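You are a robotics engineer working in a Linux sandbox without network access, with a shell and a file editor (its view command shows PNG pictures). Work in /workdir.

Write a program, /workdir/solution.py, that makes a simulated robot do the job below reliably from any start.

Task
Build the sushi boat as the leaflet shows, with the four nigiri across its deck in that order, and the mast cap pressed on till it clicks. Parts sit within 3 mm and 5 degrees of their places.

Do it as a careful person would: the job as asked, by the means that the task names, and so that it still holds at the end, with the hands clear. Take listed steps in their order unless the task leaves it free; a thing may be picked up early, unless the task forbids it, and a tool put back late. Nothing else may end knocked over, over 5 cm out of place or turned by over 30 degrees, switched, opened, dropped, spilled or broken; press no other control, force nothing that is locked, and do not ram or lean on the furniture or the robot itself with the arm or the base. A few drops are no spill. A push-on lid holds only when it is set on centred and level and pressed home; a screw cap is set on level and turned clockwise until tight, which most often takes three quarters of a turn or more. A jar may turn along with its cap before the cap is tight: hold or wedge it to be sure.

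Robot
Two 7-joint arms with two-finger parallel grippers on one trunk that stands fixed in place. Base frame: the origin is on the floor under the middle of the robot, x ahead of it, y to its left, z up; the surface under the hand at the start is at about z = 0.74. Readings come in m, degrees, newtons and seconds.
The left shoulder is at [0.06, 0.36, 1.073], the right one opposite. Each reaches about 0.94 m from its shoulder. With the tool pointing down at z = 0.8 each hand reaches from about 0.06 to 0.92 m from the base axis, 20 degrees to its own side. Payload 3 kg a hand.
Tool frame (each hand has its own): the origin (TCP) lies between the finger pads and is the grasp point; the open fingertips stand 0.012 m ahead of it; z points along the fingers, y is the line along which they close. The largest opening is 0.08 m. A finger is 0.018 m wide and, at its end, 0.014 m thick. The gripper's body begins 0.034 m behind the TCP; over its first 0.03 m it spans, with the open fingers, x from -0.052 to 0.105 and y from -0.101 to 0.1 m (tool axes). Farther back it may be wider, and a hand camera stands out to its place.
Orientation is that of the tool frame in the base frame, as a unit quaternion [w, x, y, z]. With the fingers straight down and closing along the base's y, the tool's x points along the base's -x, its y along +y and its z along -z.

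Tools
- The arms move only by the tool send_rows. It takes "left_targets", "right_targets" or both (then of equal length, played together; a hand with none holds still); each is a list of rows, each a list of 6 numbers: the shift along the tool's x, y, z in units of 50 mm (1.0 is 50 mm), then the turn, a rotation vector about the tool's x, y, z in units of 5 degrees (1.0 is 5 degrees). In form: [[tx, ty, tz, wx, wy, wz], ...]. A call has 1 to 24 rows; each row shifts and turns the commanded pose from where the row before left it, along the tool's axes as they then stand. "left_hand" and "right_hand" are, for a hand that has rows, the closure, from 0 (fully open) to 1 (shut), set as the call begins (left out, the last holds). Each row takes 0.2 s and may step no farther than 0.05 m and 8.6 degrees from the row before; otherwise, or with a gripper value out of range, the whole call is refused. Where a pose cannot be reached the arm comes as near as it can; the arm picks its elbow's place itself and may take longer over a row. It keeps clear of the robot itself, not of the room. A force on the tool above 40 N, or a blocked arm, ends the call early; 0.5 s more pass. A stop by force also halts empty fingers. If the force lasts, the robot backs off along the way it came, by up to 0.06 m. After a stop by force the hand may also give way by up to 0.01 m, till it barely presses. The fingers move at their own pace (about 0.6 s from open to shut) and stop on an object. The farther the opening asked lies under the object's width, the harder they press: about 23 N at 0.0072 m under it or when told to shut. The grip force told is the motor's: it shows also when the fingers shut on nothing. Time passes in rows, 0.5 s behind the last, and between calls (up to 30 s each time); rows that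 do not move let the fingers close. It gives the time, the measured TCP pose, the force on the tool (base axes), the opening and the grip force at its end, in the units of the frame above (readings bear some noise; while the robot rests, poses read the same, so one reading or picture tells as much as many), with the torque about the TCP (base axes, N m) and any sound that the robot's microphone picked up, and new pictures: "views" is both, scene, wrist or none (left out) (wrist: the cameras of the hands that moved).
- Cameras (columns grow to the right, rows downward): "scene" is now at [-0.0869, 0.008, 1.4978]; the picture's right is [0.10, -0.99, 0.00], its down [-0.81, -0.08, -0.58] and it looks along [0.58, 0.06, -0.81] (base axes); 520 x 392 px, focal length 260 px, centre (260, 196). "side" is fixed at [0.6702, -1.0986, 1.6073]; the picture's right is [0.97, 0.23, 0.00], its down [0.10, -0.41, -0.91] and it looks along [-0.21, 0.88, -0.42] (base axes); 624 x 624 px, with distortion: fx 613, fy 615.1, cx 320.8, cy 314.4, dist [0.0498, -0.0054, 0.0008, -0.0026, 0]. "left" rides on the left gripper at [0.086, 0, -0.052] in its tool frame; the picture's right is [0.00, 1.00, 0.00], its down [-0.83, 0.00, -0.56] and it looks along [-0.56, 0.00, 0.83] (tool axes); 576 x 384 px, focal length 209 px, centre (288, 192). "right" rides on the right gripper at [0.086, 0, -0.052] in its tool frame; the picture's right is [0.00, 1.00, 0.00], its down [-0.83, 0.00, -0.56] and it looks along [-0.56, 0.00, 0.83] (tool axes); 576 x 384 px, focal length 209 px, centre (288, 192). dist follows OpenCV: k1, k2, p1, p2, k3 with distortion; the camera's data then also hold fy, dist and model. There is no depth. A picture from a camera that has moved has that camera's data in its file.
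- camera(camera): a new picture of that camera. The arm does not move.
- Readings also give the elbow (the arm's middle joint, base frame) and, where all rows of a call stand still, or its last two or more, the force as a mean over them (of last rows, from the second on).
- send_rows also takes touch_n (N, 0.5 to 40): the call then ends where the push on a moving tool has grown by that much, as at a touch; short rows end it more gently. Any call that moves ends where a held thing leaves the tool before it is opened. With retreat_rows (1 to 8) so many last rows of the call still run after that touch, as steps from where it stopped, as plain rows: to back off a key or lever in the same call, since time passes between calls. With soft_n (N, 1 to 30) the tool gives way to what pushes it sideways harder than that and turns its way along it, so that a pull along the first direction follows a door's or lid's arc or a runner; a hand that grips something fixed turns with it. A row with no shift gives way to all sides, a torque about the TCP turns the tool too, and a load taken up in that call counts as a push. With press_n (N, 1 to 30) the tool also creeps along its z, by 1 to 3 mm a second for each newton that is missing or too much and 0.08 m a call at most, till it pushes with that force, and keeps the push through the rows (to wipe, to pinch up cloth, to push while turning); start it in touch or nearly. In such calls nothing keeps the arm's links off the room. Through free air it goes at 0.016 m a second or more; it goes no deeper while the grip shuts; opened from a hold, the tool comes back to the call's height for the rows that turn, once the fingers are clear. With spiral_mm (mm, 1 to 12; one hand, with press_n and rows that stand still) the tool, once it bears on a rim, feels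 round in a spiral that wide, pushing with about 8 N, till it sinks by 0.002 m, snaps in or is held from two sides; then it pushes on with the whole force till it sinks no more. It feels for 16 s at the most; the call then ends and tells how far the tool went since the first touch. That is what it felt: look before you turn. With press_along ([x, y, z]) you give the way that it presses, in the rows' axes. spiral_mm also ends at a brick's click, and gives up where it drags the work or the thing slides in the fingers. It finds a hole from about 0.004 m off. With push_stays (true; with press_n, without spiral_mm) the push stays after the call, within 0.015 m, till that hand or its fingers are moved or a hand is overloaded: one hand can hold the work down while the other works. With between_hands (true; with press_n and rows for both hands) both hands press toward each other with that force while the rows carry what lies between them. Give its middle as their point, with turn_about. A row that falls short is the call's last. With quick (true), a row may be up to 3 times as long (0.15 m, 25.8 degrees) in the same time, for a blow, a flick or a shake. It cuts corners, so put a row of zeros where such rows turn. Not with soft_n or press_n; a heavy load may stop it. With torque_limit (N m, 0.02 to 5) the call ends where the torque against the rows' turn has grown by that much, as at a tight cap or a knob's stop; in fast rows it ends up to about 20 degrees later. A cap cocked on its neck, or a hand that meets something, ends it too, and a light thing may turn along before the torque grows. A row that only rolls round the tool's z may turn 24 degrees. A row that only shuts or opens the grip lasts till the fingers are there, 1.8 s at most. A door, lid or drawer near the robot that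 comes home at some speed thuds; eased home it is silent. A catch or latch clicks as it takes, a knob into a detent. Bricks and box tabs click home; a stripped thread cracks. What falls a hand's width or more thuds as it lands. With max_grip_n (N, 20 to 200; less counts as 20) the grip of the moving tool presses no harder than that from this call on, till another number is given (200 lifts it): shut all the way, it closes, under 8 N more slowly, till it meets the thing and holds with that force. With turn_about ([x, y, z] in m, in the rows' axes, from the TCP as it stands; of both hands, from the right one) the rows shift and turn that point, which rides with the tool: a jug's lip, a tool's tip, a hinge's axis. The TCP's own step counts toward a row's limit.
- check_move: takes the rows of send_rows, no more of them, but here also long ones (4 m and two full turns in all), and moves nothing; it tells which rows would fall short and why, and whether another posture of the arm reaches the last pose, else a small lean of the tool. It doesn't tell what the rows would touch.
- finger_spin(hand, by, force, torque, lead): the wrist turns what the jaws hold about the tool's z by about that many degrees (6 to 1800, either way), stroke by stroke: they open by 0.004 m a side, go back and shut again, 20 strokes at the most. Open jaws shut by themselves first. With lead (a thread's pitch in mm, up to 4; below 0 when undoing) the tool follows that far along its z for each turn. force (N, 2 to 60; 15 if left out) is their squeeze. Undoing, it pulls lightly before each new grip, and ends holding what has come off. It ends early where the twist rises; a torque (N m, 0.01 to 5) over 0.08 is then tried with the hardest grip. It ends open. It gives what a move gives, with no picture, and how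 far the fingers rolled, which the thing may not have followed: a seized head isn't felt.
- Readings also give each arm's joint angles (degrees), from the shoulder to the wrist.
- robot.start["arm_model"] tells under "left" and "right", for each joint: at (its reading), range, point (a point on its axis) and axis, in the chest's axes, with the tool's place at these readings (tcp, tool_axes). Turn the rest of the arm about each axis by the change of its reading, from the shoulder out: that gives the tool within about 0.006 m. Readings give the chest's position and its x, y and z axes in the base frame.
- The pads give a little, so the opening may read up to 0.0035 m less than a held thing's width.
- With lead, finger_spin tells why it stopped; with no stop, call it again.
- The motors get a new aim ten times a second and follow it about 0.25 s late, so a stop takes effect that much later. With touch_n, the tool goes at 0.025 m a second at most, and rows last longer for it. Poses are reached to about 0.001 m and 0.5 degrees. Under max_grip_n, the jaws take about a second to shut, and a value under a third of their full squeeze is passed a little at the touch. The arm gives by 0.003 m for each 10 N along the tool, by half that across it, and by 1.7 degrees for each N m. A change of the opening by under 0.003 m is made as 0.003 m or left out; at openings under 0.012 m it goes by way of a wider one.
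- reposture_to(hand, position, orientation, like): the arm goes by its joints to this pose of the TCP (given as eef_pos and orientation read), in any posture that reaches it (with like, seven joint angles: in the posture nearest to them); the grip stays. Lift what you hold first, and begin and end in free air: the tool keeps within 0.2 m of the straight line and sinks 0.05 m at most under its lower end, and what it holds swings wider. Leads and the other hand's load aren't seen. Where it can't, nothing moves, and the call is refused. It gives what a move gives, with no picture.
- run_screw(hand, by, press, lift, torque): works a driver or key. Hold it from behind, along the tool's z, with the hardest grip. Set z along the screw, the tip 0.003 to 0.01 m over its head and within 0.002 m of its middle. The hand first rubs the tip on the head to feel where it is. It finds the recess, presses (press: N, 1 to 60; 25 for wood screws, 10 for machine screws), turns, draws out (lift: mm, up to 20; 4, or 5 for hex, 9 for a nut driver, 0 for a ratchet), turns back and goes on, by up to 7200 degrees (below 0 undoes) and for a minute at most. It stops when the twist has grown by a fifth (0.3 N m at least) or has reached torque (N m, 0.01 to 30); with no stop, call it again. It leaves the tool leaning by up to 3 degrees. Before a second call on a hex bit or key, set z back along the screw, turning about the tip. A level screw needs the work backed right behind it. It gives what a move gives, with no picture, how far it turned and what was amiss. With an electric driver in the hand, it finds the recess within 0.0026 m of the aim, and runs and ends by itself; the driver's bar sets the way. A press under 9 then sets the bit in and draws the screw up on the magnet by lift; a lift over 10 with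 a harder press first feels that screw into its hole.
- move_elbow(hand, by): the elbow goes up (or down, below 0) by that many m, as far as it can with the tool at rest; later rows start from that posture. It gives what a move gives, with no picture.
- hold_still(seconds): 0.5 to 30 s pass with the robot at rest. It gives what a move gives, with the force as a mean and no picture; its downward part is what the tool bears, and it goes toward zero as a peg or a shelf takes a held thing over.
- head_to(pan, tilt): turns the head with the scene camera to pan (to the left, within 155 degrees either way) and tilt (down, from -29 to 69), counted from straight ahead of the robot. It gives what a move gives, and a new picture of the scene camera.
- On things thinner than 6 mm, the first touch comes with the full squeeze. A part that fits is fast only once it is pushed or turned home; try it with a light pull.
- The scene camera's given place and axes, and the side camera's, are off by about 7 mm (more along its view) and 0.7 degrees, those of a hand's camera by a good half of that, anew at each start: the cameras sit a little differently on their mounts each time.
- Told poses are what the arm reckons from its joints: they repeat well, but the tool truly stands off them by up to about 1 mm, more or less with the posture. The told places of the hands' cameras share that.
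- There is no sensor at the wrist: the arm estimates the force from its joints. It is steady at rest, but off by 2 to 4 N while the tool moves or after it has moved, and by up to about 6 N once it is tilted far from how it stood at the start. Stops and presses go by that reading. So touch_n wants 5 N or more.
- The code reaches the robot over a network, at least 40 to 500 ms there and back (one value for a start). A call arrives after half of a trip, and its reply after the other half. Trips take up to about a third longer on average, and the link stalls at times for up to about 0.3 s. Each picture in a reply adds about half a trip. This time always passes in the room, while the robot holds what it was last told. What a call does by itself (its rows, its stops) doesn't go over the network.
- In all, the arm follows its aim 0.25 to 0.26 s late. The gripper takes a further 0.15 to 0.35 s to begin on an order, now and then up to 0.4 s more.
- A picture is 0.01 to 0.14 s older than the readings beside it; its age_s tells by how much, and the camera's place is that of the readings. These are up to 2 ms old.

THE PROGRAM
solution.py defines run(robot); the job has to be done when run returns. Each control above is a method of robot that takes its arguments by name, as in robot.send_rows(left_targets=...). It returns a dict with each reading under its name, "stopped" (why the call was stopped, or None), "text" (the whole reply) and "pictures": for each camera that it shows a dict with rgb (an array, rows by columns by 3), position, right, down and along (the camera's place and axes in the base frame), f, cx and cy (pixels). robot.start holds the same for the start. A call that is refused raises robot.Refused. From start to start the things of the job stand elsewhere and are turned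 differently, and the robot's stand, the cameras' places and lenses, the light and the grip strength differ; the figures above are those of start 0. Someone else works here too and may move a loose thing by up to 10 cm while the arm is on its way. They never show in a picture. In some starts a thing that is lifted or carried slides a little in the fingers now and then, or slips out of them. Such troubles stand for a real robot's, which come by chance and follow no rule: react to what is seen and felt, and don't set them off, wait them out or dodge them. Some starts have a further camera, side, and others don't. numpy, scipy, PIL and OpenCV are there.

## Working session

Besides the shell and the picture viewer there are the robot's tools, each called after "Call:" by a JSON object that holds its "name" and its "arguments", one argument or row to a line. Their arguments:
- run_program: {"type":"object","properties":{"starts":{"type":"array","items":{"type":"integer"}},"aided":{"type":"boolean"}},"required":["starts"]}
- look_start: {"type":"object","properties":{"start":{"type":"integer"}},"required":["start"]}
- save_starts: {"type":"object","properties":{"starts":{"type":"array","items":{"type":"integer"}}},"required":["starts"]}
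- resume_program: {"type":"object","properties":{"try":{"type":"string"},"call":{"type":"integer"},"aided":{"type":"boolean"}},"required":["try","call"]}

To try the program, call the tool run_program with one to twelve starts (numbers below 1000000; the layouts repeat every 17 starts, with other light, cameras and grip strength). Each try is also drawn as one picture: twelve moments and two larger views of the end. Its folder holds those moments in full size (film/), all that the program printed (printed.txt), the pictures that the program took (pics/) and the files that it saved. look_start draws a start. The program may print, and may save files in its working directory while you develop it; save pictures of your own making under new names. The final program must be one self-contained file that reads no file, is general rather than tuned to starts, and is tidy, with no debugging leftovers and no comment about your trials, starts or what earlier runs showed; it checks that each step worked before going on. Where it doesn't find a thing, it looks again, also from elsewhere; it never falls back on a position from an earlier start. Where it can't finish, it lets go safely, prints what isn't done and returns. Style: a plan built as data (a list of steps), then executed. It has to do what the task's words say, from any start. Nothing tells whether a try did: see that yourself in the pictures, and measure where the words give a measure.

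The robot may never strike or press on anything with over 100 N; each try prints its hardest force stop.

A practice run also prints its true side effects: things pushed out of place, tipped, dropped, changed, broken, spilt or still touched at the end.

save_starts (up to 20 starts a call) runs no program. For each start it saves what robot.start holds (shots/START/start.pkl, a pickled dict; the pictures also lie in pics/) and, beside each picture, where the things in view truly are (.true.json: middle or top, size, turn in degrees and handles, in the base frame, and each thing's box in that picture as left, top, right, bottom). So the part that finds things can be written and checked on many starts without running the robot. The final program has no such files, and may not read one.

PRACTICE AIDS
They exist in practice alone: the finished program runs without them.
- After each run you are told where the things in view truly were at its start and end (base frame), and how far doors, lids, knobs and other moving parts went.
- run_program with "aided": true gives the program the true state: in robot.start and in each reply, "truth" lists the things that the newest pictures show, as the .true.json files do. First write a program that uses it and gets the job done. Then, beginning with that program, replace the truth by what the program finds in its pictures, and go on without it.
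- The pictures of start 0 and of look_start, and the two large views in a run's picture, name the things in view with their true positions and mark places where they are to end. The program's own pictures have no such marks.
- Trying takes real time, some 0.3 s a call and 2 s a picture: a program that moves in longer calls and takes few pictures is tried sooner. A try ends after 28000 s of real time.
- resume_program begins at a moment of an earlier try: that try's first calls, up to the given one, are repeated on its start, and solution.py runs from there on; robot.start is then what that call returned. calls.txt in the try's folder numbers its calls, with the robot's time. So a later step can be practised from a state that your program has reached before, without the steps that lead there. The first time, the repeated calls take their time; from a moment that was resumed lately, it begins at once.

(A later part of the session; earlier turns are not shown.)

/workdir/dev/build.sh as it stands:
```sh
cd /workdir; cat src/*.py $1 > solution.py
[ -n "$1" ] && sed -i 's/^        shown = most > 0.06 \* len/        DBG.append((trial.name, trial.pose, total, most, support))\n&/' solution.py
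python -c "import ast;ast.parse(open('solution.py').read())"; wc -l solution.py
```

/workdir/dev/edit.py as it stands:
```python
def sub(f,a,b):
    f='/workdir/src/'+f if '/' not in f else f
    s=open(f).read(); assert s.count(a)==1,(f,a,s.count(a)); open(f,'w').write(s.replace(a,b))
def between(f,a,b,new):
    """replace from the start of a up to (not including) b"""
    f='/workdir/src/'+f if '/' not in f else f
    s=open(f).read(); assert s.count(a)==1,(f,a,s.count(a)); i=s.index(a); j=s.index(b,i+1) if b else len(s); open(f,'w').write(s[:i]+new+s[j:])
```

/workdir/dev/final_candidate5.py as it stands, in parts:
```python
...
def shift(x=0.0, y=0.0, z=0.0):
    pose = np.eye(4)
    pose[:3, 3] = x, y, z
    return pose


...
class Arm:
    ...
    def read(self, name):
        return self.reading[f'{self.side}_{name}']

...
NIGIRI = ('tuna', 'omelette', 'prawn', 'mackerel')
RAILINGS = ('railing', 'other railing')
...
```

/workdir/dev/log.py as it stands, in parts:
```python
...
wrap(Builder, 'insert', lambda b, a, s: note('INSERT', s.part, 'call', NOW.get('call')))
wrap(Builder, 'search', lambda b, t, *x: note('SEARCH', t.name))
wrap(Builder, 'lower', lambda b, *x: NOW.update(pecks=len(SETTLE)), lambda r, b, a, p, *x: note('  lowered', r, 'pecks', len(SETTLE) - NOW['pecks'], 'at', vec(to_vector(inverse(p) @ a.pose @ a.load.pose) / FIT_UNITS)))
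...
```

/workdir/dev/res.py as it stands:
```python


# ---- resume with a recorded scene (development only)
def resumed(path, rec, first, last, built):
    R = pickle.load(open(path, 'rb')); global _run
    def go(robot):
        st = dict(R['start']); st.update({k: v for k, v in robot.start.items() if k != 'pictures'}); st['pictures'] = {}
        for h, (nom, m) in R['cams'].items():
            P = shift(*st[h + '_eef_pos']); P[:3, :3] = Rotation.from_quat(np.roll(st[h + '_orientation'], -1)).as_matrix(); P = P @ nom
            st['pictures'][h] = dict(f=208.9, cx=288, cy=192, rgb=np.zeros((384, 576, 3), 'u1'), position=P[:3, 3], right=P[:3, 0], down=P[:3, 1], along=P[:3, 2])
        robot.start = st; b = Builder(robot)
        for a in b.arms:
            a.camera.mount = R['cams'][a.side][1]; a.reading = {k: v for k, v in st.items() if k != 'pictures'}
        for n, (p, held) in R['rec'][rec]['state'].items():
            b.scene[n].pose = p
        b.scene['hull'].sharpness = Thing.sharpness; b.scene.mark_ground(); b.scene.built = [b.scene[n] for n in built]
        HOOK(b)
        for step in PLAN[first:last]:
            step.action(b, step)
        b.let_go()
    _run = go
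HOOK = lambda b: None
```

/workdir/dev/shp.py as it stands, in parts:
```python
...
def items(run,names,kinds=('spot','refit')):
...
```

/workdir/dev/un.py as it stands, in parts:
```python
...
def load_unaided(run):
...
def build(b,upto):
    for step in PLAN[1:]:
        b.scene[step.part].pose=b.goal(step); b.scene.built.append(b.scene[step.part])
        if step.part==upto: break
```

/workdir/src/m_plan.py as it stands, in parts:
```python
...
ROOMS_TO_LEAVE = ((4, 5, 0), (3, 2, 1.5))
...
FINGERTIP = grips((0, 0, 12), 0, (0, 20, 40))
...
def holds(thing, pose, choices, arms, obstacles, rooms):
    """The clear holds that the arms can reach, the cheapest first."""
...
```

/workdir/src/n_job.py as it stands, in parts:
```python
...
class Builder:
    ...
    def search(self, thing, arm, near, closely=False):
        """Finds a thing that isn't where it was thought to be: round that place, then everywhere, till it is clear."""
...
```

```bash
cd /workdir && md5sum solution.py dev/final_candidate5.py && sed -n '/^def fingertip_holds/,$p' src/m_plan.py && sed -n '/def search/,/def survey/p' src/n_job.py && cat dev/mend.py | head -40; ls -la /tmp/s210.pk; pgrep -af python | head
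```

```text
e5a1b112c1d22075120908c4e56ce1bc  solution.py
e5a1b112c1d22075120908c4e56ce1bc  dev/final_candidate5.py
def fingertip_holds(thing, point, arms, obstacles):
    return holds(replace(thing, folds=24), shift(*point), FINGERTIP, arms, obstacles, ROOMS_TO_LEAVE)


def way_out(scene, thing, arms):
    """For a thing that lies too near others to be gripped: it, a fingertip hold on its top and a pull to the open."""
    obstacles, points = scene.obstacles(thing), apply(thing.pose, thing.shape.skin.points)
    top, tree, options = points[points[:, 2] > points[:, 2].max() - 2 * MM], cKDTree(obstacles[:, :2]), []
    room = np.minimum(tree.query(top[:, :2])[0], 0.03)
    point = top[np.argmax(room - 0.3 * np.linalg.norm(top - thing.middle, axis=1))]
    tips = fingertip_holds(thing, point, arms, obstacles)
    tightest = min(thing.shape.clearance(raised(thing.pose, 4 * MM), obstacles), 0)
    for distance, angle in itertools.product((0.03, 0.06, 0.09, 0.12, 0.16, 0.2), np.arange(0, 360, 10) * DEG):
        way = line(np.eye(4), shift(distance * np.cos(angle), distance * np.sin(angle)), 0.01, 6)[1:]
        end = thing.at(way[-1] @ thing.pose)
        free = all(thing.shape.clearance(raised(pull @ thing.pose, 4 * MM), obstacles) > tightest for pull in way)
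        for tip in tips if free and scene.on_ground(end.middle[None])[0] and not scene.tucked(end) else []:
            if all(tip.arm.clearance(pull @ tip.tool, obstacles, 0, 1) > 0 for pull in way):
                if holds(thing, end.pose, thing.grips, arms, obstacles, ROOMS_TO_TAKE[:2]):
                    return thing, tip, way[-1]
                options.append((tree.query(end.middle[:2])[0], thing, tip, way[-1]))
                break
    return max(options, key=itemgetter(0))[1:] if options else None


def way_past(scene, thing, arms):
    """For a thing that the hull is in the way of: the hull, a fingertip hold beside it and a push away from there."""
    hull, skin = scene['hull'], scene['hull'].shape.skin
    rim = (np.abs(skin.points[:, 2] + 5 * MM) < 3 * MM) & (np.abs(skin.normals[:, 2]) < 0.1)
    points, normals = apply(hull.pose, skin.points[rim]), skin.normals[rim] @ hull.pose[:3, :3].T
    distances = np.linalg.norm((points - thing.middle)[:, :2], axis=1)
    others = scene.obstacles(hull, *scene.built)
    for k in np.argsort(distances)[:np.sum(distances < 0.08):5]:
        touch, push = (shift(*-way * MM * normals[k]) for way in (16, 46))
        if hull.shape.clearance(raised(inverse(touch) @ push @ hull.pose, 4 * MM), others) > 0:
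            for tip in fingertip_holds(thing, points[k] + 25 * MM * normals[k], arms, scene.obstacles()):
                ends = ((touch, scene.obstacles(hull)), (push, others))
                if all(tip.arm.clearance(end @ tip.tool, obstacles, 0, 1) > 4 * MM for end, obstacles in ends):
                    return hull, tip, push
    return None
    def search(self, thing, arm, near, closely=False):
        """Finds a thing that isn't where it was thought to be: round that place, then everywhere, till it is clear."""
        thing.allow_falls()
        before, doubtful, views, point = thing.pose, [], [], (*near[:2], TABLE)
        looks = ((0.2, lambda: self.look_round(arm, point, 0.36)), (0.2, lambda: self.look_closely(arm, point)),
                 (np.inf, lambda: views + self.look_everywhere([arm] if arm.load else self.arms)))
        for radius, look in looks[closely:]:
            views = look()
            if self.locate(thing, views, near, radius):
                if stands_out(thing, views, self.scene.known()):
                    return
                doubtful.append((thing.pose, edge_support(thing, views, self.scene.known())))
                self.scene.relocate(thing, before)
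        if not doubtful:
            raise Setback(f'cannot find the {thing.name}')
        self.scene.relocate(thing, max(doubtful, key=merit_of)[0])

    def survey(self, step):


# ---- practice of rare paths (development only)
_inspect, _insert, _build_in = Builder.inspect, Builder.insert, Builder.build_in
PRACTICE = {}
def _pick(b):
    if not PRACTICE:
        g = np.random.default_rng(int(abs(b.scene['hull'].pose[0, 3]) * 1e6))
        PRACTICE.update(mend=str(g.choice(['tuna', 'omelette', 'prawn', 'mackerel', 'mackerel', 'roof', 'railing'])), sail=g.random() < 0.4, hull=g.random() < 0.4)
        print('practice', PRACTICE)
    return PRACTICE
def _insp(b, step):
    name = _pick(b).pop('mend', None) if step is PLAN[-1] else None
    if name:
        st = next(s for s in PLAN if s.part == name); t = b.scene[name]; goal = t.pose
        b.scene.built = [p for p in b.scene.built if p is not t]
        real = b.in_place; b.in_place = lambda *a: False
        try:
            b.persist(lambda: b.carry(st, direct=False), tries=4)
        except Setback as e:
            print('practice removal failed', e)
        del b.in_place
        note('DEV removed', name); t.pose = goal; b.scene.built.append(t)
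    _inspect(b, step)
def _ins(b, arm, step):
    if step.part == 'sail' and _pick(b).pop('sail', None):
        b.park(arm); raise Setback('practice: sail parked')
    _insert(b, arm, step)
Builder.insert = _ins
PLAN[-1].action = _insp
_insp.__name__ = 'inspect'
-rw-r--r-- 1 agent agent 5119 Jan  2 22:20 /tmp/s210.pk
```

```bash
cd /workdir && export OMP_NUM_THREADS=1 OPENBLAS_NUM_THREADS=1 && python - <<'EOF'
exec(open('dev/edit.py').read())
sub('m_plan.py', "    return holds(replace(thing, folds=24), shift(*point), FINGERTIP, arms, obstacles, ROOMS_TO_LEAVE)\n",
 "    return holds(replace(thing, folds=24), shift(*point), FINGERTIP, arms, obstacles, ROOMS_TO_LEAVE)[:12]\n")
EOF
cat > dev/q65.py <<'EOF'
exec(open('/workdir/dev/un.py').read())
b,view,ns=load_unaided('057_start210'); build(b,'mackerel')
start={k:v for k,v in b.robot.start.items() if k!='pictures'}
pickle.dump(dict(start=start,cams={a.side:(a.camera.nominal,a.camera.mount) for a in b.arms},rec=[dict(state={n:(t.pose,False) for n,t in b.scene.things.items()})]),open('/workdir/data/r210.pkl','wb'))
EOF
python dev/q65.py; cat > /tmp/go.py <<'EOF'
resumed('/workdir/data/r210.pkl', 0, 10, None, ['deck', *RAILINGS, 'cabin', 'roof', *NIGIRI])
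def HOOK(b):
    b.search(b.scene['cap'], b.arms[1], np.array([0.72, -0.11, 0.76]))
EOF
bash dev/build.sh "dev/log.py dev/res.py /tmp/go.py"
```

```text
2543 solution.py
```

Call:
{"name": "resume_program", "arguments": {
  "try": "057_start210",
  "call": 592,
  "aided": true
}}

```text
start 210: the program ran to its end; ended at 1169 s after 12 calls; force stops 0; side effects: none; picture: runs/058_start210/film.png
truly, at the start (base frame, m): boat hull middle [0.607, -0.034, 0.782], turned -93.0 degrees; bamboo deck middle [0.446, -0.011, 0.754], turned -86.0 degrees; boat cabin middle [0.687, 0.36, 0.763], turned 136.0 degrees; cabin roof middle [0.604, 0.269, 0.756], turned -74.0 degrees; boat railing middle [0.407, -0.296, 0.752], turned -105.0 degrees; boat railing middle [0.477, -0.305, 0.752], turned -78.0 degrees; boat mast middle [0.575, -0.385, 0.834], turned -90.0 degrees; boat sail middle [0.66, -0.347, 0.809], turned -90.0 degrees; tuna nigiri middle [0.395, 0.165, 0.76], turned 102.0 degrees; omelette nigiri middle [0.434, 0.371, 0.763], turned 161.0 degrees; prawn nigiri middle [0.381, 0.273, 0.753], turned 6.0 degrees; mackerel nigiri middle [0.614, 0.44, 0.753], turned 94.0 degrees; mast cap middle [0.729, -0.105, 0.749], turned -156.0 degrees; sushi slate middle [0.445, 0.248, 0.746], turned -82.0 degrees
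truly, at the end (base frame, m): boat hull middle [0.607, -0.034, 0.782], turned -93.0 degrees; bamboo deck middle [0.609, 0.012, 0.794], turned -92.0 degrees; boat cabin middle [0.615, 0.16, 0.815], turned -3.0 degrees; cabin roof middle [0.615, 0.16, 0.846], turned 177.0 degrees; boat railing middle [0.547, 0.014, 0.804], turned -93.0 degrees; boat railing middle [0.67, 0.008, 0.804], turned 87.0 degrees; boat mast middle [0.575, -0.385, 0.834], turned -90.0 degrees; boat sail middle [0.66, -0.347, 0.809], turned -90.0 degrees; tuna nigiri middle [0.612, 0.08, 0.805], turned 88.0 degrees; omelette nigiri middle [0.61, 0.036, 0.805], turned 87.0 degrees; prawn nigiri middle [0.608, -0.01, 0.805], turned -92.0 degrees; mackerel nigiri middle [0.607, -0.057, 0.805], turned -93.0 degrees; mast cap middle [0.669, -0.146, 0.749], turned -6.0 degrees; sushi boat leaflet middle [0.879, 0.058, 0.873], turned -90.0 degrees; sushi slate middle [0.445, 0.248, 0.746], turned -82.0 degrees
1168 moved: cap 72 at 1168.5
Traceback (most recent call last):
  File "solution.py", line 2503, in run
    _run(Spy(robot))
    ~~~~^^^^^^^^^^^^
  File "solution.py", line 2537, in go
    step.action(b, step)
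    ~~~~~~~~~~~^^^^^^^^^
  File "solution.py", line 2301, in build_in
    self.persist(lambda: self.carry(later, direct=False))
    ~~~~~~~~~~~~^^^^^^^^^^^^^^^^^^^^^^^^^^^^^^^^^^^^^^^^^
  File "solution.py", line 2200, in persist
    if attempt():
       ~~~~~~~^^
  File "solution.py", line 2301, in <lambda>
    self.persist(lambda: self.carry(later, direct=False))
                         ~~~~~~~~~~^^^^^^^^^^^^^^^^^^^^^
  File "solution.py", line 2235, in carry
    take, leave = self.ways(step, direct)
                  ~~~~~~~~~^^^^^^^^^^^^^^
  File "solution.py", line 2224, in ways
    self.search(thing, self.arm_near(thing.middle), thing.middle, closely=True)
    ~~~~~~~~~~~^^^^^^^^^^^^^^^^^^^^^^^^^^^^^^^^^^^^^^^^^^^^^^^^^^^^^^^^^^^^^^^^
  File "solution.py", line 2433, in g
    if before: before(*a, **k)
               ~~~~~~^^^^^^^^^
TypeError: <lambda>() got an unexpected keyword argument 'closely'

cpu 17 s, 4 pictures
```

```bash
cd /workdir && sed -i "s/wrap(Builder, 'search', lambda b, t, \*x: note('SEARCH', t.name))/wrap(Builder, 'search', lambda b, t, *x, **k: note('SEARCH', t.name, k or ''))/" dev/log.py && grep -n "SEARCH" dev/log.py && bash dev/build.sh "dev/log.py dev/res.py /tmp/go.py"
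```

```text
99:wrap(Builder, 'search', lambda b, t, *x, **k: note('SEARCH', t.name, k or ''))
2543 solution.py
```

Call:
{"name": "resume_program", "arguments": {
  "try": "057_start210",
  "call": 592,
  "aided": true
}}

```text
start 210: the program ran to its end; ended at 2563 s after 607 calls; force stops 0; side effects: none; picture: runs/059_start210/film.png
truly, at the start (base frame, m): boat hull middle [0.607, -0.034, 0.782], turned -93.0 degrees; bamboo deck middle [0.446, -0.011, 0.754], turned -86.0 degrees; boat cabin middle [0.687, 0.36, 0.763], turned 136.0 degrees; cabin roof middle [0.604, 0.269, 0.756], turned -74.0 degrees; boat railing middle [0.407, -0.296, 0.752], turned -105.0 degrees; boat railing middle [0.477, -0.305, 0.752], turned -78.0 degrees; boat mast middle [0.575, -0.385, 0.834], turned -90.0 degrees; boat sail middle [0.66, -0.347, 0.809], turned -90.0 degrees; tuna nigiri middle [0.395, 0.165, 0.76], turned 102.0 degrees; omelette nigiri middle [0.434, 0.371, 0.763], turned 161.0 degrees; prawn nigiri middle [0.381, 0.273, 0.753], turned 6.0 degrees; mackerel nigiri middle [0.614, 0.44, 0.753], turned 94.0 degrees; mast cap middle [0.729, -0.105, 0.749], turned -156.0 degrees; sushi slate middle [0.445, 0.248, 0.746], turned -82.0 degrees
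truly, at the end (base frame, m): boat hull middle [0.588, -0.022, 0.782], turned -100.0 degrees; bamboo deck middle [0.596, 0.024, 0.794], turned -100.0 degrees; boat cabin middle [0.622, 0.169, 0.815], turned -10.0 degrees; cabin roof middle [0.622, 0.169, 0.846], turned 170.0 degrees; boat railing middle [0.536, 0.034, 0.804], turned -100.0 degrees; boat railing middle [0.656, 0.012, 0.804], turned 80.0 degrees; boat mast middle [0.568, -0.134, 0.87], turned 170.0 degrees; boat sail middle [0.568, -0.134, 0.903], turned 80.0 degrees; tuna nigiri middle [0.609, 0.091, 0.805], turned 80.0 degrees; omelette nigiri middle [0.602, 0.046, 0.805], turned 80.0 degrees; prawn nigiri middle [0.594, 0.001, 0.805], turned -100.0 degrees; mackerel nigiri middle [0.585, -0.044, 0.805], turned -100.0 degrees; mast cap middle [0.568, -0.134, 0.965], turned 155.0 degrees; sushi slate middle [0.445, 0.248, 0.746], turned -82.0 degrees
1168 moved: cap 72 at 1168.4
1401 moved: hull 24 at 1400.9
1618 Setback: stopped in row 7 (right hand): the held thing left the tool; the commanded pose is now the measured one
2005 Setback: the sail was not where it had been
2066 Setback: the sail was not where it had been
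2112 Setback: the sail was not where it had been
cpu 357 s, 172 pictures
```

```bash
cd /workdir && sed -E 's/ +/ /g' runs/059_start210/log.txt | egrep -v "^ ?[0-9.]+ (touch|shows True)" | cut -c1-150 | head -190
```

```text
 0.0 SEARCH cap 
1168.4 #0 spot cap 4 views ratio0.89 sup0.31 moved72 err[1.1 0.8 0.5] yaw-29.2 tilt85/85
1168.4 PRINT moved: cap 72 at 1168.4
1168.4 SEARCH cap {'closely': True}
1237.1 #1 spot cap 8 views ratio0.94 sup0.22 moved1 err[0.2 0.3 0.6] yaw-1.0 tilt85/85
1341.2 #2 spot cap 20 views ratio0.80 sup0.29 moved8 
1341.2 PULL OUT cap call 76
1370.9 SEARCH hull 
1380.5 TRUTH boat hull moved [-19.0 12.0 0.0]
1380.5 TRUTH bamboo deck moved [-13.0 12.0 0.0]
1380.5 TRUTH boat cabin moved [7.0 9.0 0.0]
1380.5 TRUTH cabin roof moved [7.0 9.0 0.0]
1380.5 TRUTH tuna nigiri moved [-3.0 11.0 0.0]
1380.5 TRUTH omelette nigiri moved [-8.0 10.0 0.0]
1380.5 TRUTH prawn nigiri moved [-14.0 11.0 0.0]
1380.5 TRUTH mackerel nigiri moved [-21.0 13.0 0.0]
1400.9 #3 spot hull 4 views ratio0.44 sup0.56 moved24 err[0.5 0.2 -0.3] yaw-0.1 tilt0/0
1400.9 PRINT moved: hull 24 at 1400.9
1400.9 APPROACH cap right cost3.0 w27 open39 lean5 [7.0 0.0 14.0] call 94
1432.4 #4 spot cap 3 views ratio0.97 sup0.49 moved8 err[1.7 1.2 -0.3] yaw-19.6 tilt85/85
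1432.4 APPROACH cap right cost3.1 w18 open30 lean10 [6.8 0.0 20.8] call 102
1461.0 #5 spot cap 3 views ratio1.02 sup0.29 moved2 err[0.3 -0.8 -0.4] yaw-17.8 tilt85/85
1461.0 GRASP cap
1481.1 #6 cap held 0.12 err[0.3 0.3 -0.5] yaw-14.8 tilt85/85
1481.1 gap16.9 force34.2 in hand [-0.0 0.0 -0.5 -0.0 -0.0 -0.0]
1481.1 PARK cap
1484.1 #7 cap held 0.12 err[-0.2 -0.5 -0.0] yaw-15.8 tilt85/85
1491.2 lowered True pecks 1 at [-0.4 -0.3 0.8 -0.1 0.0 -0.0]
1491.2 RELEASE cap F [3.0 2.5 0.1]
1495.0 APPROACH mast right cost0.0 w8 open26 lean0 [0.0 0.0 158.0] call 131
1513.8 #8 mast 0.24>0.66 [1.1 -2.0 -0.1 -0.0 0.0 0.1] err[1.4 -0.5 0.3] yaw0.1 tilt0/0
1513.8 GRASP mast
1532.7 #9 mast held 0.58 err[0.9 -0.4 0.3] yaw-0.0 tilt1/0
1532.7 gap7.9 force34.0 in hand [-0.2 0.4 0.5 0.0 -0.0 -0.0]
1532.7 INSERT mast call 150
1549.0 #10 mast held 0.59 err[0.3 -0.3 -0.5] yaw-0.2 tilt0/0
1549.0 #11 hull 0.76>0.83 [-0.6 -0.4 0.2 0.1 0.1 0.1] err[-0.2 -0.2 0.2] yaw-0.0 tilt0/0
1555.2 #12 mast held 0.66 err[0.5 -0.5 0.2] yaw0.1 tilt0/1
1555.2 #13 hull 0.78>0.77 [0.0 0.0 0.3 0.1 0.1 0.0] err[-0.2 -0.2 0.4] yaw-0.0 tilt0/0
1559.7 #14 mast held 0.63 err[0.5 -0.9 -0.0] yaw-0.3 tilt0/0
1559.7 #15 hull 0.78>0.78 [0.0 0.0 0.3 0.1 0.2 -0.0] err[-0.1 -0.2 0.3] yaw-0.0 tilt0/0
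1559.7 lined up [-0.2 0.7 0.6 -0.2 -0.3 0.0] err[0.5 -1.0 -0.0] yaw-0.1 tilt0/0
1570.5 #16 mast held 0.34 err[1.4 0.0 -0.6] yaw-0.2 tilt0/0
1570.5 lowered True pecks 1 at [-1.1 -0.9 -0.4 -0.2 0.1 0.0]
1570.5 RELEASE mast F [1.2 1.6 0.4]
1582.7 #17 hull 0.75>0.74 [-0.0 -0.2 0.5 0.1 0.1 -0.0] err[-0.2 -0.3 0.5] yaw-0.0 tilt0/0
1582.7 #18 mast 0.62>0.65 [-0.4 0.1 -1.1 0.1 -0.3 2.2] err[-0.2 -0.6 -0.3] yaw2.2 tilt0/0
1582.7 IN PLACE mast
1582.7 APPROACH sail right cost0.0 w14 open32 lean0 [0.0 0.0 83.0] call 178
1596.0 TRUTH mast cap moved [0.0 1.0 -25.0]
1601.4 #19 sail 0.23>0.64 [-0.8 -0.9 -0.5 0.0 -0.0 -0.2] err[-0.2 0.5 -0.0] yaw-0.2 tilt0/0
1601.4 GRASP sail
1617.9 stop: stopped in row 7 (right hand): the held thing left the tool; heard None F [2.0 1.6 -1.0]
1617.9 PRINT Setback: stopped in row 7 (right hand): the held thing left the tool; the commanded pose is now the measured one
1617.9 RECOVER
1618.8 #20 sail ASKEW gap0.0 held 0.37 err[-1.4 0.1 32.6] yaw-0.4 tilt1/0
1618.8 SHED sail gap0.0
1623.1 SEARCH sail 
1647.0 #21 sail 0.40>0.43 [0.6 -0.4 0.3 -0.0 0.0 0.7] err[0.3 0.1 0.3] yaw0.4 tilt0/0
1676.1 #22 sail 0.55>0.58 [0.1 -0.1 -0.2 -0.0 -0.0 -0.8] err[-0.1 0.4 -0.2] yaw-1.0 tilt0/0
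1676.1 APPROACH sail right cost0.2 w14 open32 lean15 [0.0 0.0 83.0] call 225
1695.6 #23 sail 0.35>0.57 [1.9 -1.0 -0.3 0.0 -0.0 1.2] err[1.8 -0.6 -0.5] yaw0.2 tilt0/0
1695.6 GRASP sail
1714.1 #24 sail held 0.36 err[1.1 -0.6 -0.1] yaw0.1 tilt0/1 SLID 0.79 [-0.0 1.0 -0.3 0.8 -0.6 0.2] err[1.5 -1.2 0.3] yaw0.1 tilt1/1
1714.1 gap13.6 force33.7 in hand [-0.1 1.3 0.5 0.8 -0.6 0.2]
1714.1 INSERT sail call 244
1729.4 #25 sail held 0.73 err[-1.0 1.0 -0.7] yaw-0.4 tilt0/1
1729.4 #26 hull 0.87>0.93 [0.1 1.2 0.7 0.0 -0.0 -0.0] err[-0.0 0.9 0.7] yaw-0.1 tilt0/0
1729.4 #27 mast 0.47>0.43 [-0.0 1.2 -0.0 0.3 -0.0 -0.0] err[-0.0 1.8 1.1] yaw-0.1 tilt0/0
1735.7 #28 sail held 0.72 err[-0.7 -0.4 -0.2] yaw-0.1 tilt0/1
1735.7 #29 hull 0.91>0.90 [-0.0 0.0 0.9 0.0 -0.0 0.0] err[-0.1 0.9 1.0] yaw-0.0 tilt0/0
1735.7 #30 mast 0.43>0.44 [-0.1 0.2 -0.0 0.2 -0.1 0.0] err[-0.1 2.0 1.3] yaw-0.0 tilt1/0
1742.0 #31 sail held 0.70 err[-1.0 0.5 -0.8] yaw-0.1 tilt1/1
1742.0 #32 hull 0.91>0.91 [-0.1 -0.1 1.0 0.0 -0.1 0.0] err[-0.1 0.8 1.1] yaw0.0 tilt0/0
1742.0 #33 mast 0.44>0.45 [0.0 0.1 -0.0 0.2 -0.0 0.0] err[-0.1 2.0 1.4] yaw0.0 tilt1/0
1742.0 lined up [-0.1 1.4 0.7 1.0 0.3 0.2] err[-1.0 0.4 -0.8] yaw0.1 tilt1/1
1759.1 TRUTH boat mast moved [0.0 3.0 1.0]
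1759.1 #34 sail held 0.78 err[-0.2 0.5 -0.4] yaw-0.1 tilt1/1
1762.0 #35 sail held 0.78 err[-0.4 0.6 -0.8] yaw-0.1 tilt1/1
1766.4 lowered False pecks 1 at [3.2 1.7 111.1 0.1 -0.5 0.0]
1774.4 #36 sail held 0.72 err[-0.9 0.6 -0.2] yaw-0.1 tilt1/1
1774.4 #37 hull 0.85>0.88 [0.0 0.1 0.6 -0.1 -0.0 -0.1] err[-0.1 1.0 0.5] yaw-0.1 tilt0/0
1774.4 #38 mast 0.31>0.61 [-1.0 1.6 -0.1 -0.8 -0.1 0.1] err[-0.1 2.0 0.2] yaw0.1 tilt0/2
1780.8 #39 sail held 0.74 err[-0.3 -0.3 -0.4] yaw-0.2 tilt1/0
1780.8 #40 hull 0.86>0.87 [-0.2 -0.1 0.9 0.0 -0.1 0.1] err[-0.3 0.8 0.9] yaw-0.0 tilt0/0
1780.8 #41 mast 0.57>0.62 [0.2 0.2 -0.0 -0.2 -0.1 0.1] err[-0.1 1.9 0.2] yaw0.3 tilt1/2
1787.1 #42 sail held 0.70 err[-0.9 0.5 -0.3] yaw-0.1 tilt1/0
1787.1 #43 hull 0.86>0.87 [-0.1 -0.1 1.0 0.0 -0.1 0.0] err[-0.4 0.8 1.1] yaw-0.0 tilt0/0
1787.1 #44 mast 0.63>0.67 [0.0 0.1 -0.0 -0.1 -0.1 0.2] err[-0.1 1.9 0.3] yaw0.5 tilt1/2
1787.1 lined up [-0.1 1.4 0.5 0.7 1.1 0.1] err[-0.9 0.6 -0.3] yaw0.1 tilt1/0
1805.6 #45 sail held 0.76 err[-0.6 0.7 -0.3] yaw0.4 tilt1/1
1805.6 lowered True pecks 1 at [0.7 0.1 -1.2 -0.2 -0.2 0.1]
1805.6 RELEASE sail F [2.1 2.0 -0.7]
1817.7 #46 hull 0.87>0.88 [-0.0 0.2 0.6 0.1 -0.1 -0.0] err[-0.4 1.0 0.7] yaw-0.0 tilt0/0
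1817.7 #47 mast 0.14>0.15 REJECTED [0.2 -0.0 0.0 -0.0 0.0 -0.0] err[-1.0 4.0 0.9] yaw0.4 tilt1/0
1817.7 SEARCH hull 
1841.4 #48 spot hull 4 views ratio0.40 sup0.54 moved2 err[0.7 0.2 -0.1] yaw-0.1 tilt0/0
1871.0 #49 hull 0.84>0.85 [-0.3 0.3 0.6 0.0 0.1 -0.0] err[0.4 0.5 0.6] yaw-0.2 tilt0/0
1871.0 #50 mast 0.19>0.25 REJECTED [-0.3 -1.0 0.0 -0.0 0.1 0.0] err[-0.7 2.8 1.0] yaw0.4 tilt1/0
1871.0 SEARCH hull 
1897.1 #51 spot hull 4 views ratio0.27 sup0.57 moved1 err[0.9 -0.2 -0.3] yaw-0.1 tilt0/0
1925.6 #52 hull 0.80>0.79 [-0.3 0.4 0.5 0.1 0.0 -0.2] err[0.6 0.2 0.5] yaw-0.3 tilt0/0
1925.6 #53 mast 0.19>0.33 [1.6 -2.4 -0.2 0.2 -0.3 -0.0] err[1.1 1.0 0.6] yaw0.2 tilt1/0
1925.6 #54 sail 0.41>0.46 [0.0 -0.1 1.4 0.3 -0.3 0.3] err[0.7 1.1 1.5] yaw0.5 tilt1/0
1925.6 IN PLACE sail
1925.6 APPROACH cap right cost2.1 w18 open30 lean10 [6.3 0.0 15.7] call 339
1946.1 #55 spot cap 3 views ratio1.06 sup0.42 moved1 err[-0.4 -1.7 -0.5] yaw-17.7 tilt85/85
1946.1 GRASP cap
1963.1 #56 cap held 0.16 err[-0.4 0.1 0.1] yaw-17.4 tilt85/85
1963.1 gap17.2 force33.8 in hand [0.3 0.0 -0.3 -0.0 0.0 -0.0]
1963.1 INSERT cap call 355
1977.1 #57 cap held 0.10 err[1.1 0.1 0.7] yaw15.2 tilt1/6
1977.1 #58 hull 0.77>1.00 [-0.1 1.6 0.1 0.0 0.0 0.6] err[0.5 1.8 0.1] yaw0.3 tilt0/0
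1977.1 #59 sail 0.39>0.45 [-0.6 -0.2 0.0 0.0 -0.0 -0.1] err[1.1 2.4 -0.3] yaw0.6 tilt1/0
1980.1 #60 cap held 0.19 err[2.7 0.6 0.2] yaw14.5 tilt1/4
1980.1 #61 hull 0.97>0.97 [0.0 0.2 0.1 0.0 0.0 -0.0] err[0.6 2.0 0.1] yaw0.3 tilt0/0
1980.1 #62 sail 0.27>0.29 REJECTED [0.0 -0.1 -0.0 0.0 0.1 -0.1] err[1.1 2.5 -0.3] yaw0.4 tilt1/0
1980.1 SEARCH hull 
2005.1 #63 spot hull 4 views ratio0.36 sup0.53 moved2 err[0.9 0.0 -0.2] yaw-0.1 tilt0/0
2005.1 PRINT Setback: the sail was not where it had been
2005.1 RECOVER
2005.1 #64 cap held 0.15 err[-0.5 -1.4 1.9] yaw28.4 tilt61/64
2005.1 INSERT cap call 376
2041.4 #65 cap held 0.25 err[2.8 1.0 -0.1] yaw13.0 tilt1/5
2041.4 #66 hull 0.65>0.91 [-0.2 2.3 0.1 0.1 0.0 0.3] err[0.7 2.4 0.1] yaw0.2 tilt0/0
2041.4 #67 sail 0.19>0.22 REJECTED [-0.4 0.2 0.0 0.0 0.0 0.0] err[0.7 3.1 -0.3] yaw0.5 tilt1/0
2041.4 SEARCH hull 
2065.6 #68 spot hull 4 views ratio0.31 sup0.53 moved2 err[0.7 0.5 0.0] yaw-0.2 tilt0/0
2065.6 PRINT Setback: the sail was not where it had been
2065.6 RECOVER
2065.6 #69 cap held 0.16 err[-1.1 -1.9 2.5] yaw28.8 tilt61/64
2065.6 INSERT cap call 395
2087.5 #70 cap held 0.25 err[2.6 1.1 -0.9] yaw13.0 tilt1/5
2087.5 #71 hull 0.74>0.85 [-0.6 1.8 0.1 0.0 0.0 0.4] err[0.1 2.2 0.1] yaw0.1 tilt0/0
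2087.5 #72 sail 0.34>0.28 REJECTED [0.5 0.0 -0.0 0.0 0.1 -0.0] err[0.9 2.9 -0.3] yaw0.4 tilt1/0
2087.5 SEARCH hull 
2111.5 #73 spot hull 4 views ratio0.39 sup0.53 moved2 err[0.8 0.2 -0.0] yaw-0.2 tilt0/0
2111.5 PRINT Setback: the sail was not where it had been
2111.5 RECOVER
2111.5 #74 cap held 0.12 err[-0.6 -2.1 2.0] yaw27.7 tilt61/64
2111.5 PARK cap
2147.0 #75 cap held 0.21 err[-0.6 -1.4 3.9] yaw1.8 tilt85/91
2150.7 lowered True pecks 1 at [4.5 -0.1 0.4 0.0 -0.1 0.0]
2150.7 RELEASE cap F [0.8 2.8 0.7]
2154.7 APPROACH cap right cost2.1 w18 open30 lean10 [6.3 0.0 15.7] call 420
2171.1 #76 spot cap 3 views ratio1.04 sup0.43 moved2 err[-0.7 -0.8 -0.7] yaw-45.0 tilt85/85
2171.1 GRASP cap
2191.4 #77 cap held 0.26 err[-0.0 0.2 -1.0] yaw-15.9 tilt85/85
2191.4 gap17.2 force34.0 in hand [-0.2 0.0 -0.1 -0.0 0.0 -0.0]
2191.4 INSERT cap call 437
2205.3 #78 cap held 0.23 err[-0.2 0.4 -1.0] yaw14.3 tilt1/2
2205.3 #79 hull 0.78>0.89 [-0.6 1.8 0.1 0.0 0.0 0.2] err[0.2 2.1 0.1] yaw0.1 tilt0/0
2205.3 #80 sail 0.44>0.50 [-0.2 -0.0 0.0 -0.0 -0.1 -0.1] err[0.1 2.7 -0.3] yaw0.3 tilt1/0
2211.3 #81 cap held 0.33 err[-0.9 0.5 -0.4] yaw14.7 tilt1/4
2211.3 #82 hull 0.86>0.89 [-0.1 0.1 0.1 0.0 0.0 -0.0] err[0.1 2.1 0.1] yaw0.0 tilt0/0
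2211.3 #83 sail 0.43>0.38 [0.1 -0.2 0.0 -0.0 -0.1 -0.1] err[0.0 2.6 -0.2] yaw0.2 tilt1/0
2217.5 #84 cap held 0.38 err[-1.0 0.9 -1.0] yaw15.5 tilt1/4
2217.5 #85 hull 0.85>0.85 [-0.1 -0.1 0.1 0.0 0.0 -0.0] err[0.0 2.0 0.1] yaw0.0 tilt0/0
2217.5 #86 sail 0.34>0.35 [-0.2 -0.2 0.0 -0.0 -0.2 -0.3] err[-0.2 2.3 -0.2] yaw-0.1 tilt1/0
2223.2 #87 cap held 0.34 err[-0.7 1.5 -1.1] yaw14.7 tilt1/4
2223.2 lowered True pecks 1 at [0.6 0.0 -1.4 -0.0 -0.2 -0.2]
2223.2 RELEASE cap F [5.8 1.4 0.7]
2230.0 #88 hull 0.95>0.91 [-0.3 0.1 0.1 0.0 0.0 -0.1] err[-0.3 2.1 0.1] yaw-0.1 tilt0/0
2230.0 #89 sail 0.38>0.43 [0.4 -0.5 0.0 -0.0 -0.0 0.1] err[-0.4 0.9 -0.2] yaw-0.1 tilt1/0
2230.0 #90 cap 0.13>0.29 [2.1 -0.9 -0.9 -0.7 -0.1 -0.0] err[0.6 1.3 -0.6] yaw14.8 tilt1/0
2230.0 IN PLACE cap
2248.6 #91 hull 0.77>0.81 [-0.7 -2.1 1.1 0.0 -0.2 0.1] err[-1.0 -0.0 1.2] yaw-0.0 tilt0/0
2248.6 #92 sail 0.46>0.62 [0.3 0.6 0.4 0.1 0.8 0.2] err[-1.1 -0.6 1.1] yaw0.2 tilt0/0
2248.6 #93 cap 0.26>0.33 [0.4 -0.7 -0.1 0.1 0.1 0.1] err[-1.1 -0.1 1.5] yaw15.2 tilt0/0
2248.6 IN PLACE cap
2260.3 press 12 [567.8 -134.6 991.0] 
2262.9 press 18 [568.4 -135.4 990.6] 
2265.6 stop: None heard snap F [-2.5 -0.2 24.2]
2265.6 press 24 [568.8 -136.1 989.5] snap
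2267.9 INSPECT call 475
2294.7 #94 hull 0.60>0.79 [0.5 -0.7 1.2 0.1 -0.0 0.1] err[-0.5 -0.7 1.3] yaw0.0 tilt0/0
2294.7 #95 mackerel 0.39>0.54 [2.8 -0.7 0.2 0.0 0.0 0.2] err[0.2 -2.1 1.1] yaw0.2 tilt0/0
2294.7 NOT IN PLACE mackerel
2314.7 #96 hull 0.76>0.77 [0.2 -1.0 1.5 0.1 0.1 -0.1] err[-0.4 -1.6 1.5] yaw-0.0 tilt0/0
2314.7 #97 mackerel 0.31>0.58 [2.1 -0.8 -0.0 0.0 -0.0 -0.1] err[-0.2 -3.1 1.2] yaw-0.2 tilt0/0
2314.7 NOT IN PLACE mackerel
2337.9 #98 hull 0.71>0.71 [-0.2 0.2 1.4 0.1 0.0 0.0] err[-0.5 -1.4 1.4] yaw-0.0 tilt0/0
2337.9 #99 mackerel 0.25>0.55 [2.6 0.1 0.0 -0.0 -0.0 -0.1] err[0.1 -2.0 1.1] yaw-0.1 tilt0/0
2337.9 NOT IN PLACE mackerel
2337.9 #100 hull 0.74>0.75 [0.0 0.4 1.1 -0.0 -0.2 -0.0] err[-0.5 -1.0 1.1] yaw-0.0 tilt0/0
2337.9 #101 prawn 0.40>0.57 [1.5 -0.0 0.1 0.0 0.0 0.4] err[-1.0 -1.4 1.0] yaw0.4 tilt0/0
2337.9 IN PLACE prawn
2337.9 #102 hull 0.68>0.79 [0.0 0.1 1.1 0.0 -0.1 0.0] err[-0.5 -0.9 1.2] yaw-0.0 tilt0/0
2337.9 #103 omelette 0.28>0.47 [2.0 -0.1 0.1 -0.0 0.0 0.0] err[-0.6 -1.1 1.3] yaw-0.0 tilt0/0
2337.9 IN PLACE omelette
```

```bash
cd /workdir && export OMP_NUM_THREADS=1 OPENBLAS_NUM_THREADS=1 && sed -E 's/ +/ /g' runs/059_start210/log.txt | egrep -v "^ ?[0-9.]+ (touch|shows True)" | cut -c1-130 | sed -n '191,260p' | egrep -v " hull "; python dev/rv.py 59_210 67+ 47 50 2
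```

```text
2337.9 #105 tuna 0.38>0.46 [1.5 -1.0 -0.0 -0.0 0.0 0.5] err[-0.0 -1.6 0.9] yaw0.4 tilt0/0
2337.9 IN PLACE tuna
2337.9 #107 roof 0.39>0.48 [0.4 -0.3 0.3 -0.0 0.2 -0.1] err[-0.4 -1.2 2.1] yaw-0.2 tilt0/0
2337.9 IN PLACE roof
2337.9 #109 other railing 0.70>0.72 [0.4 -0.0 0.3 0.5 1.6 -0.1] err[-0.8 -0.9 1.9] yaw-0.1 tilt2/0
2337.9 IN PLACE other railing
2337.9 #111 railing 0.81>0.86 [-0.1 -0.2 -0.3 0.2 0.4 -0.0] err[0.1 -0.5 1.4] yaw-0.1 tilt0/0
2337.9 IN PLACE railing
2337.9 UNDONE ['mackerel']
2337.9 SEARCH mackerel 
2374.2 #112 spot mackerel 4 views ratio1.08 sup0.66 moved4 err[1.9 -1.2 0.4] yaw0.6 tilt0/0
2374.2 APPROACH mackerel left cost4.8 w60 open66 lean20 [-1.7 0.0 21.0] call 517
2423.9 #113 spot mackerel 3 views ratio0.70 sup0.68 moved0 err[1.7 -1.1 0.5] yaw-0.2 tilt0/0
2423.9 GRASP mackerel
2460.7 squeezed 59.4/0.8
2470.1 #114 mackerel held 0.57 err[0.1 -0.0 0.5] yaw-0.4 tilt0/0
2470.1 gap59.4 force0.5 in hand [-0.0 -0.4 -0.4 0.0 0.0 -0.0]
2470.1 INSERT mackerel call 556
2477.9 #115 mackerel held 0.59 err[-0.0 -0.8 0.3] yaw0.0 tilt0/0
2485.0 #117 mackerel held 0.48 err[-0.6 0.0 1.0] yaw-0.6 tilt1/1
2494.0 #119 mackerel held 0.42 err[0.1 -0.7 0.4] yaw-0.0 tilt0/0
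2501.1 lowered True pecks 1 at [-0.1 0.3 -0.1 0.1 -0.1 0.2]
2501.1 RELEASE mackerel F [-2.8 -0.6 0.3]
2511.1 #122 mackerel 0.34>0.68 [1.9 -0.7 0.0 0.0 0.0 0.2] err[1.4 -2.2 1.0] yaw0.1 tilt0/0
2511.1 NOT IN PLACE mackerel
2519.4 #124 mackerel 0.53>0.73 [1.3 1.0 0.0 -0.0 0.0 0.3] err[-0.1 0.1 -0.4] yaw-0.1 tilt0/0
2519.4 IN PLACE mackerel
2519.4 INSPECT call 588
2550.9 #126 mackerel 0.34>0.44 [1.1 -0.5 0.3 0.0 -0.0 0.3] err[0.2 -1.3 1.0] yaw0.1 tilt0/0
2550.9 IN PLACE mackerel
2550.9 #128 prawn 0.48>0.54 [0.5 0.4 0.2 -0.0 0.0 0.2] err[-1.2 -0.2 1.0] yaw0.1 tilt0/0
2550.9 IN PLACE prawn
2550.9 #130 omelette 0.36>0.41 [0.7 -0.4 -0.0 0.0 -0.0 -0.6] err[-0.8 -0.8 1.1] yaw-0.8 tilt0/0
2550.9 IN PLACE omelette
2550.9 #132 tuna 0.47>0.45 [-0.2 -0.9 -0.0 -0.0 0.0 0.7] err[-0.6 -1.0 0.8] yaw0.5 tilt0/0
2550.9 IN PLACE tuna
2550.9 #134 roof 0.46>0.47 [0.5 -0.1 0.3 -0.4 0.3 -0.1] err[1.0 -0.4 2.0] yaw-0.3 tilt0/0
2550.9 IN PLACE roof
2550.9 #136 other railing 0.61>0.70 [-0.6 -0.8 -0.9 -0.9 0.1 0.0] err[-0.8 -0.9 0.7] yaw-0.2 tilt1/0
2550.9 IN PLACE other railing
2550.9 #138 railing 0.66>0.67 [0.4 0.3 -1.2 0.1 -0.1 0.3] err[1.4 0.4 0.3] yaw0.1 tilt0/0
2550.9 IN PLACE railing
2550.9 UNDONE []
```

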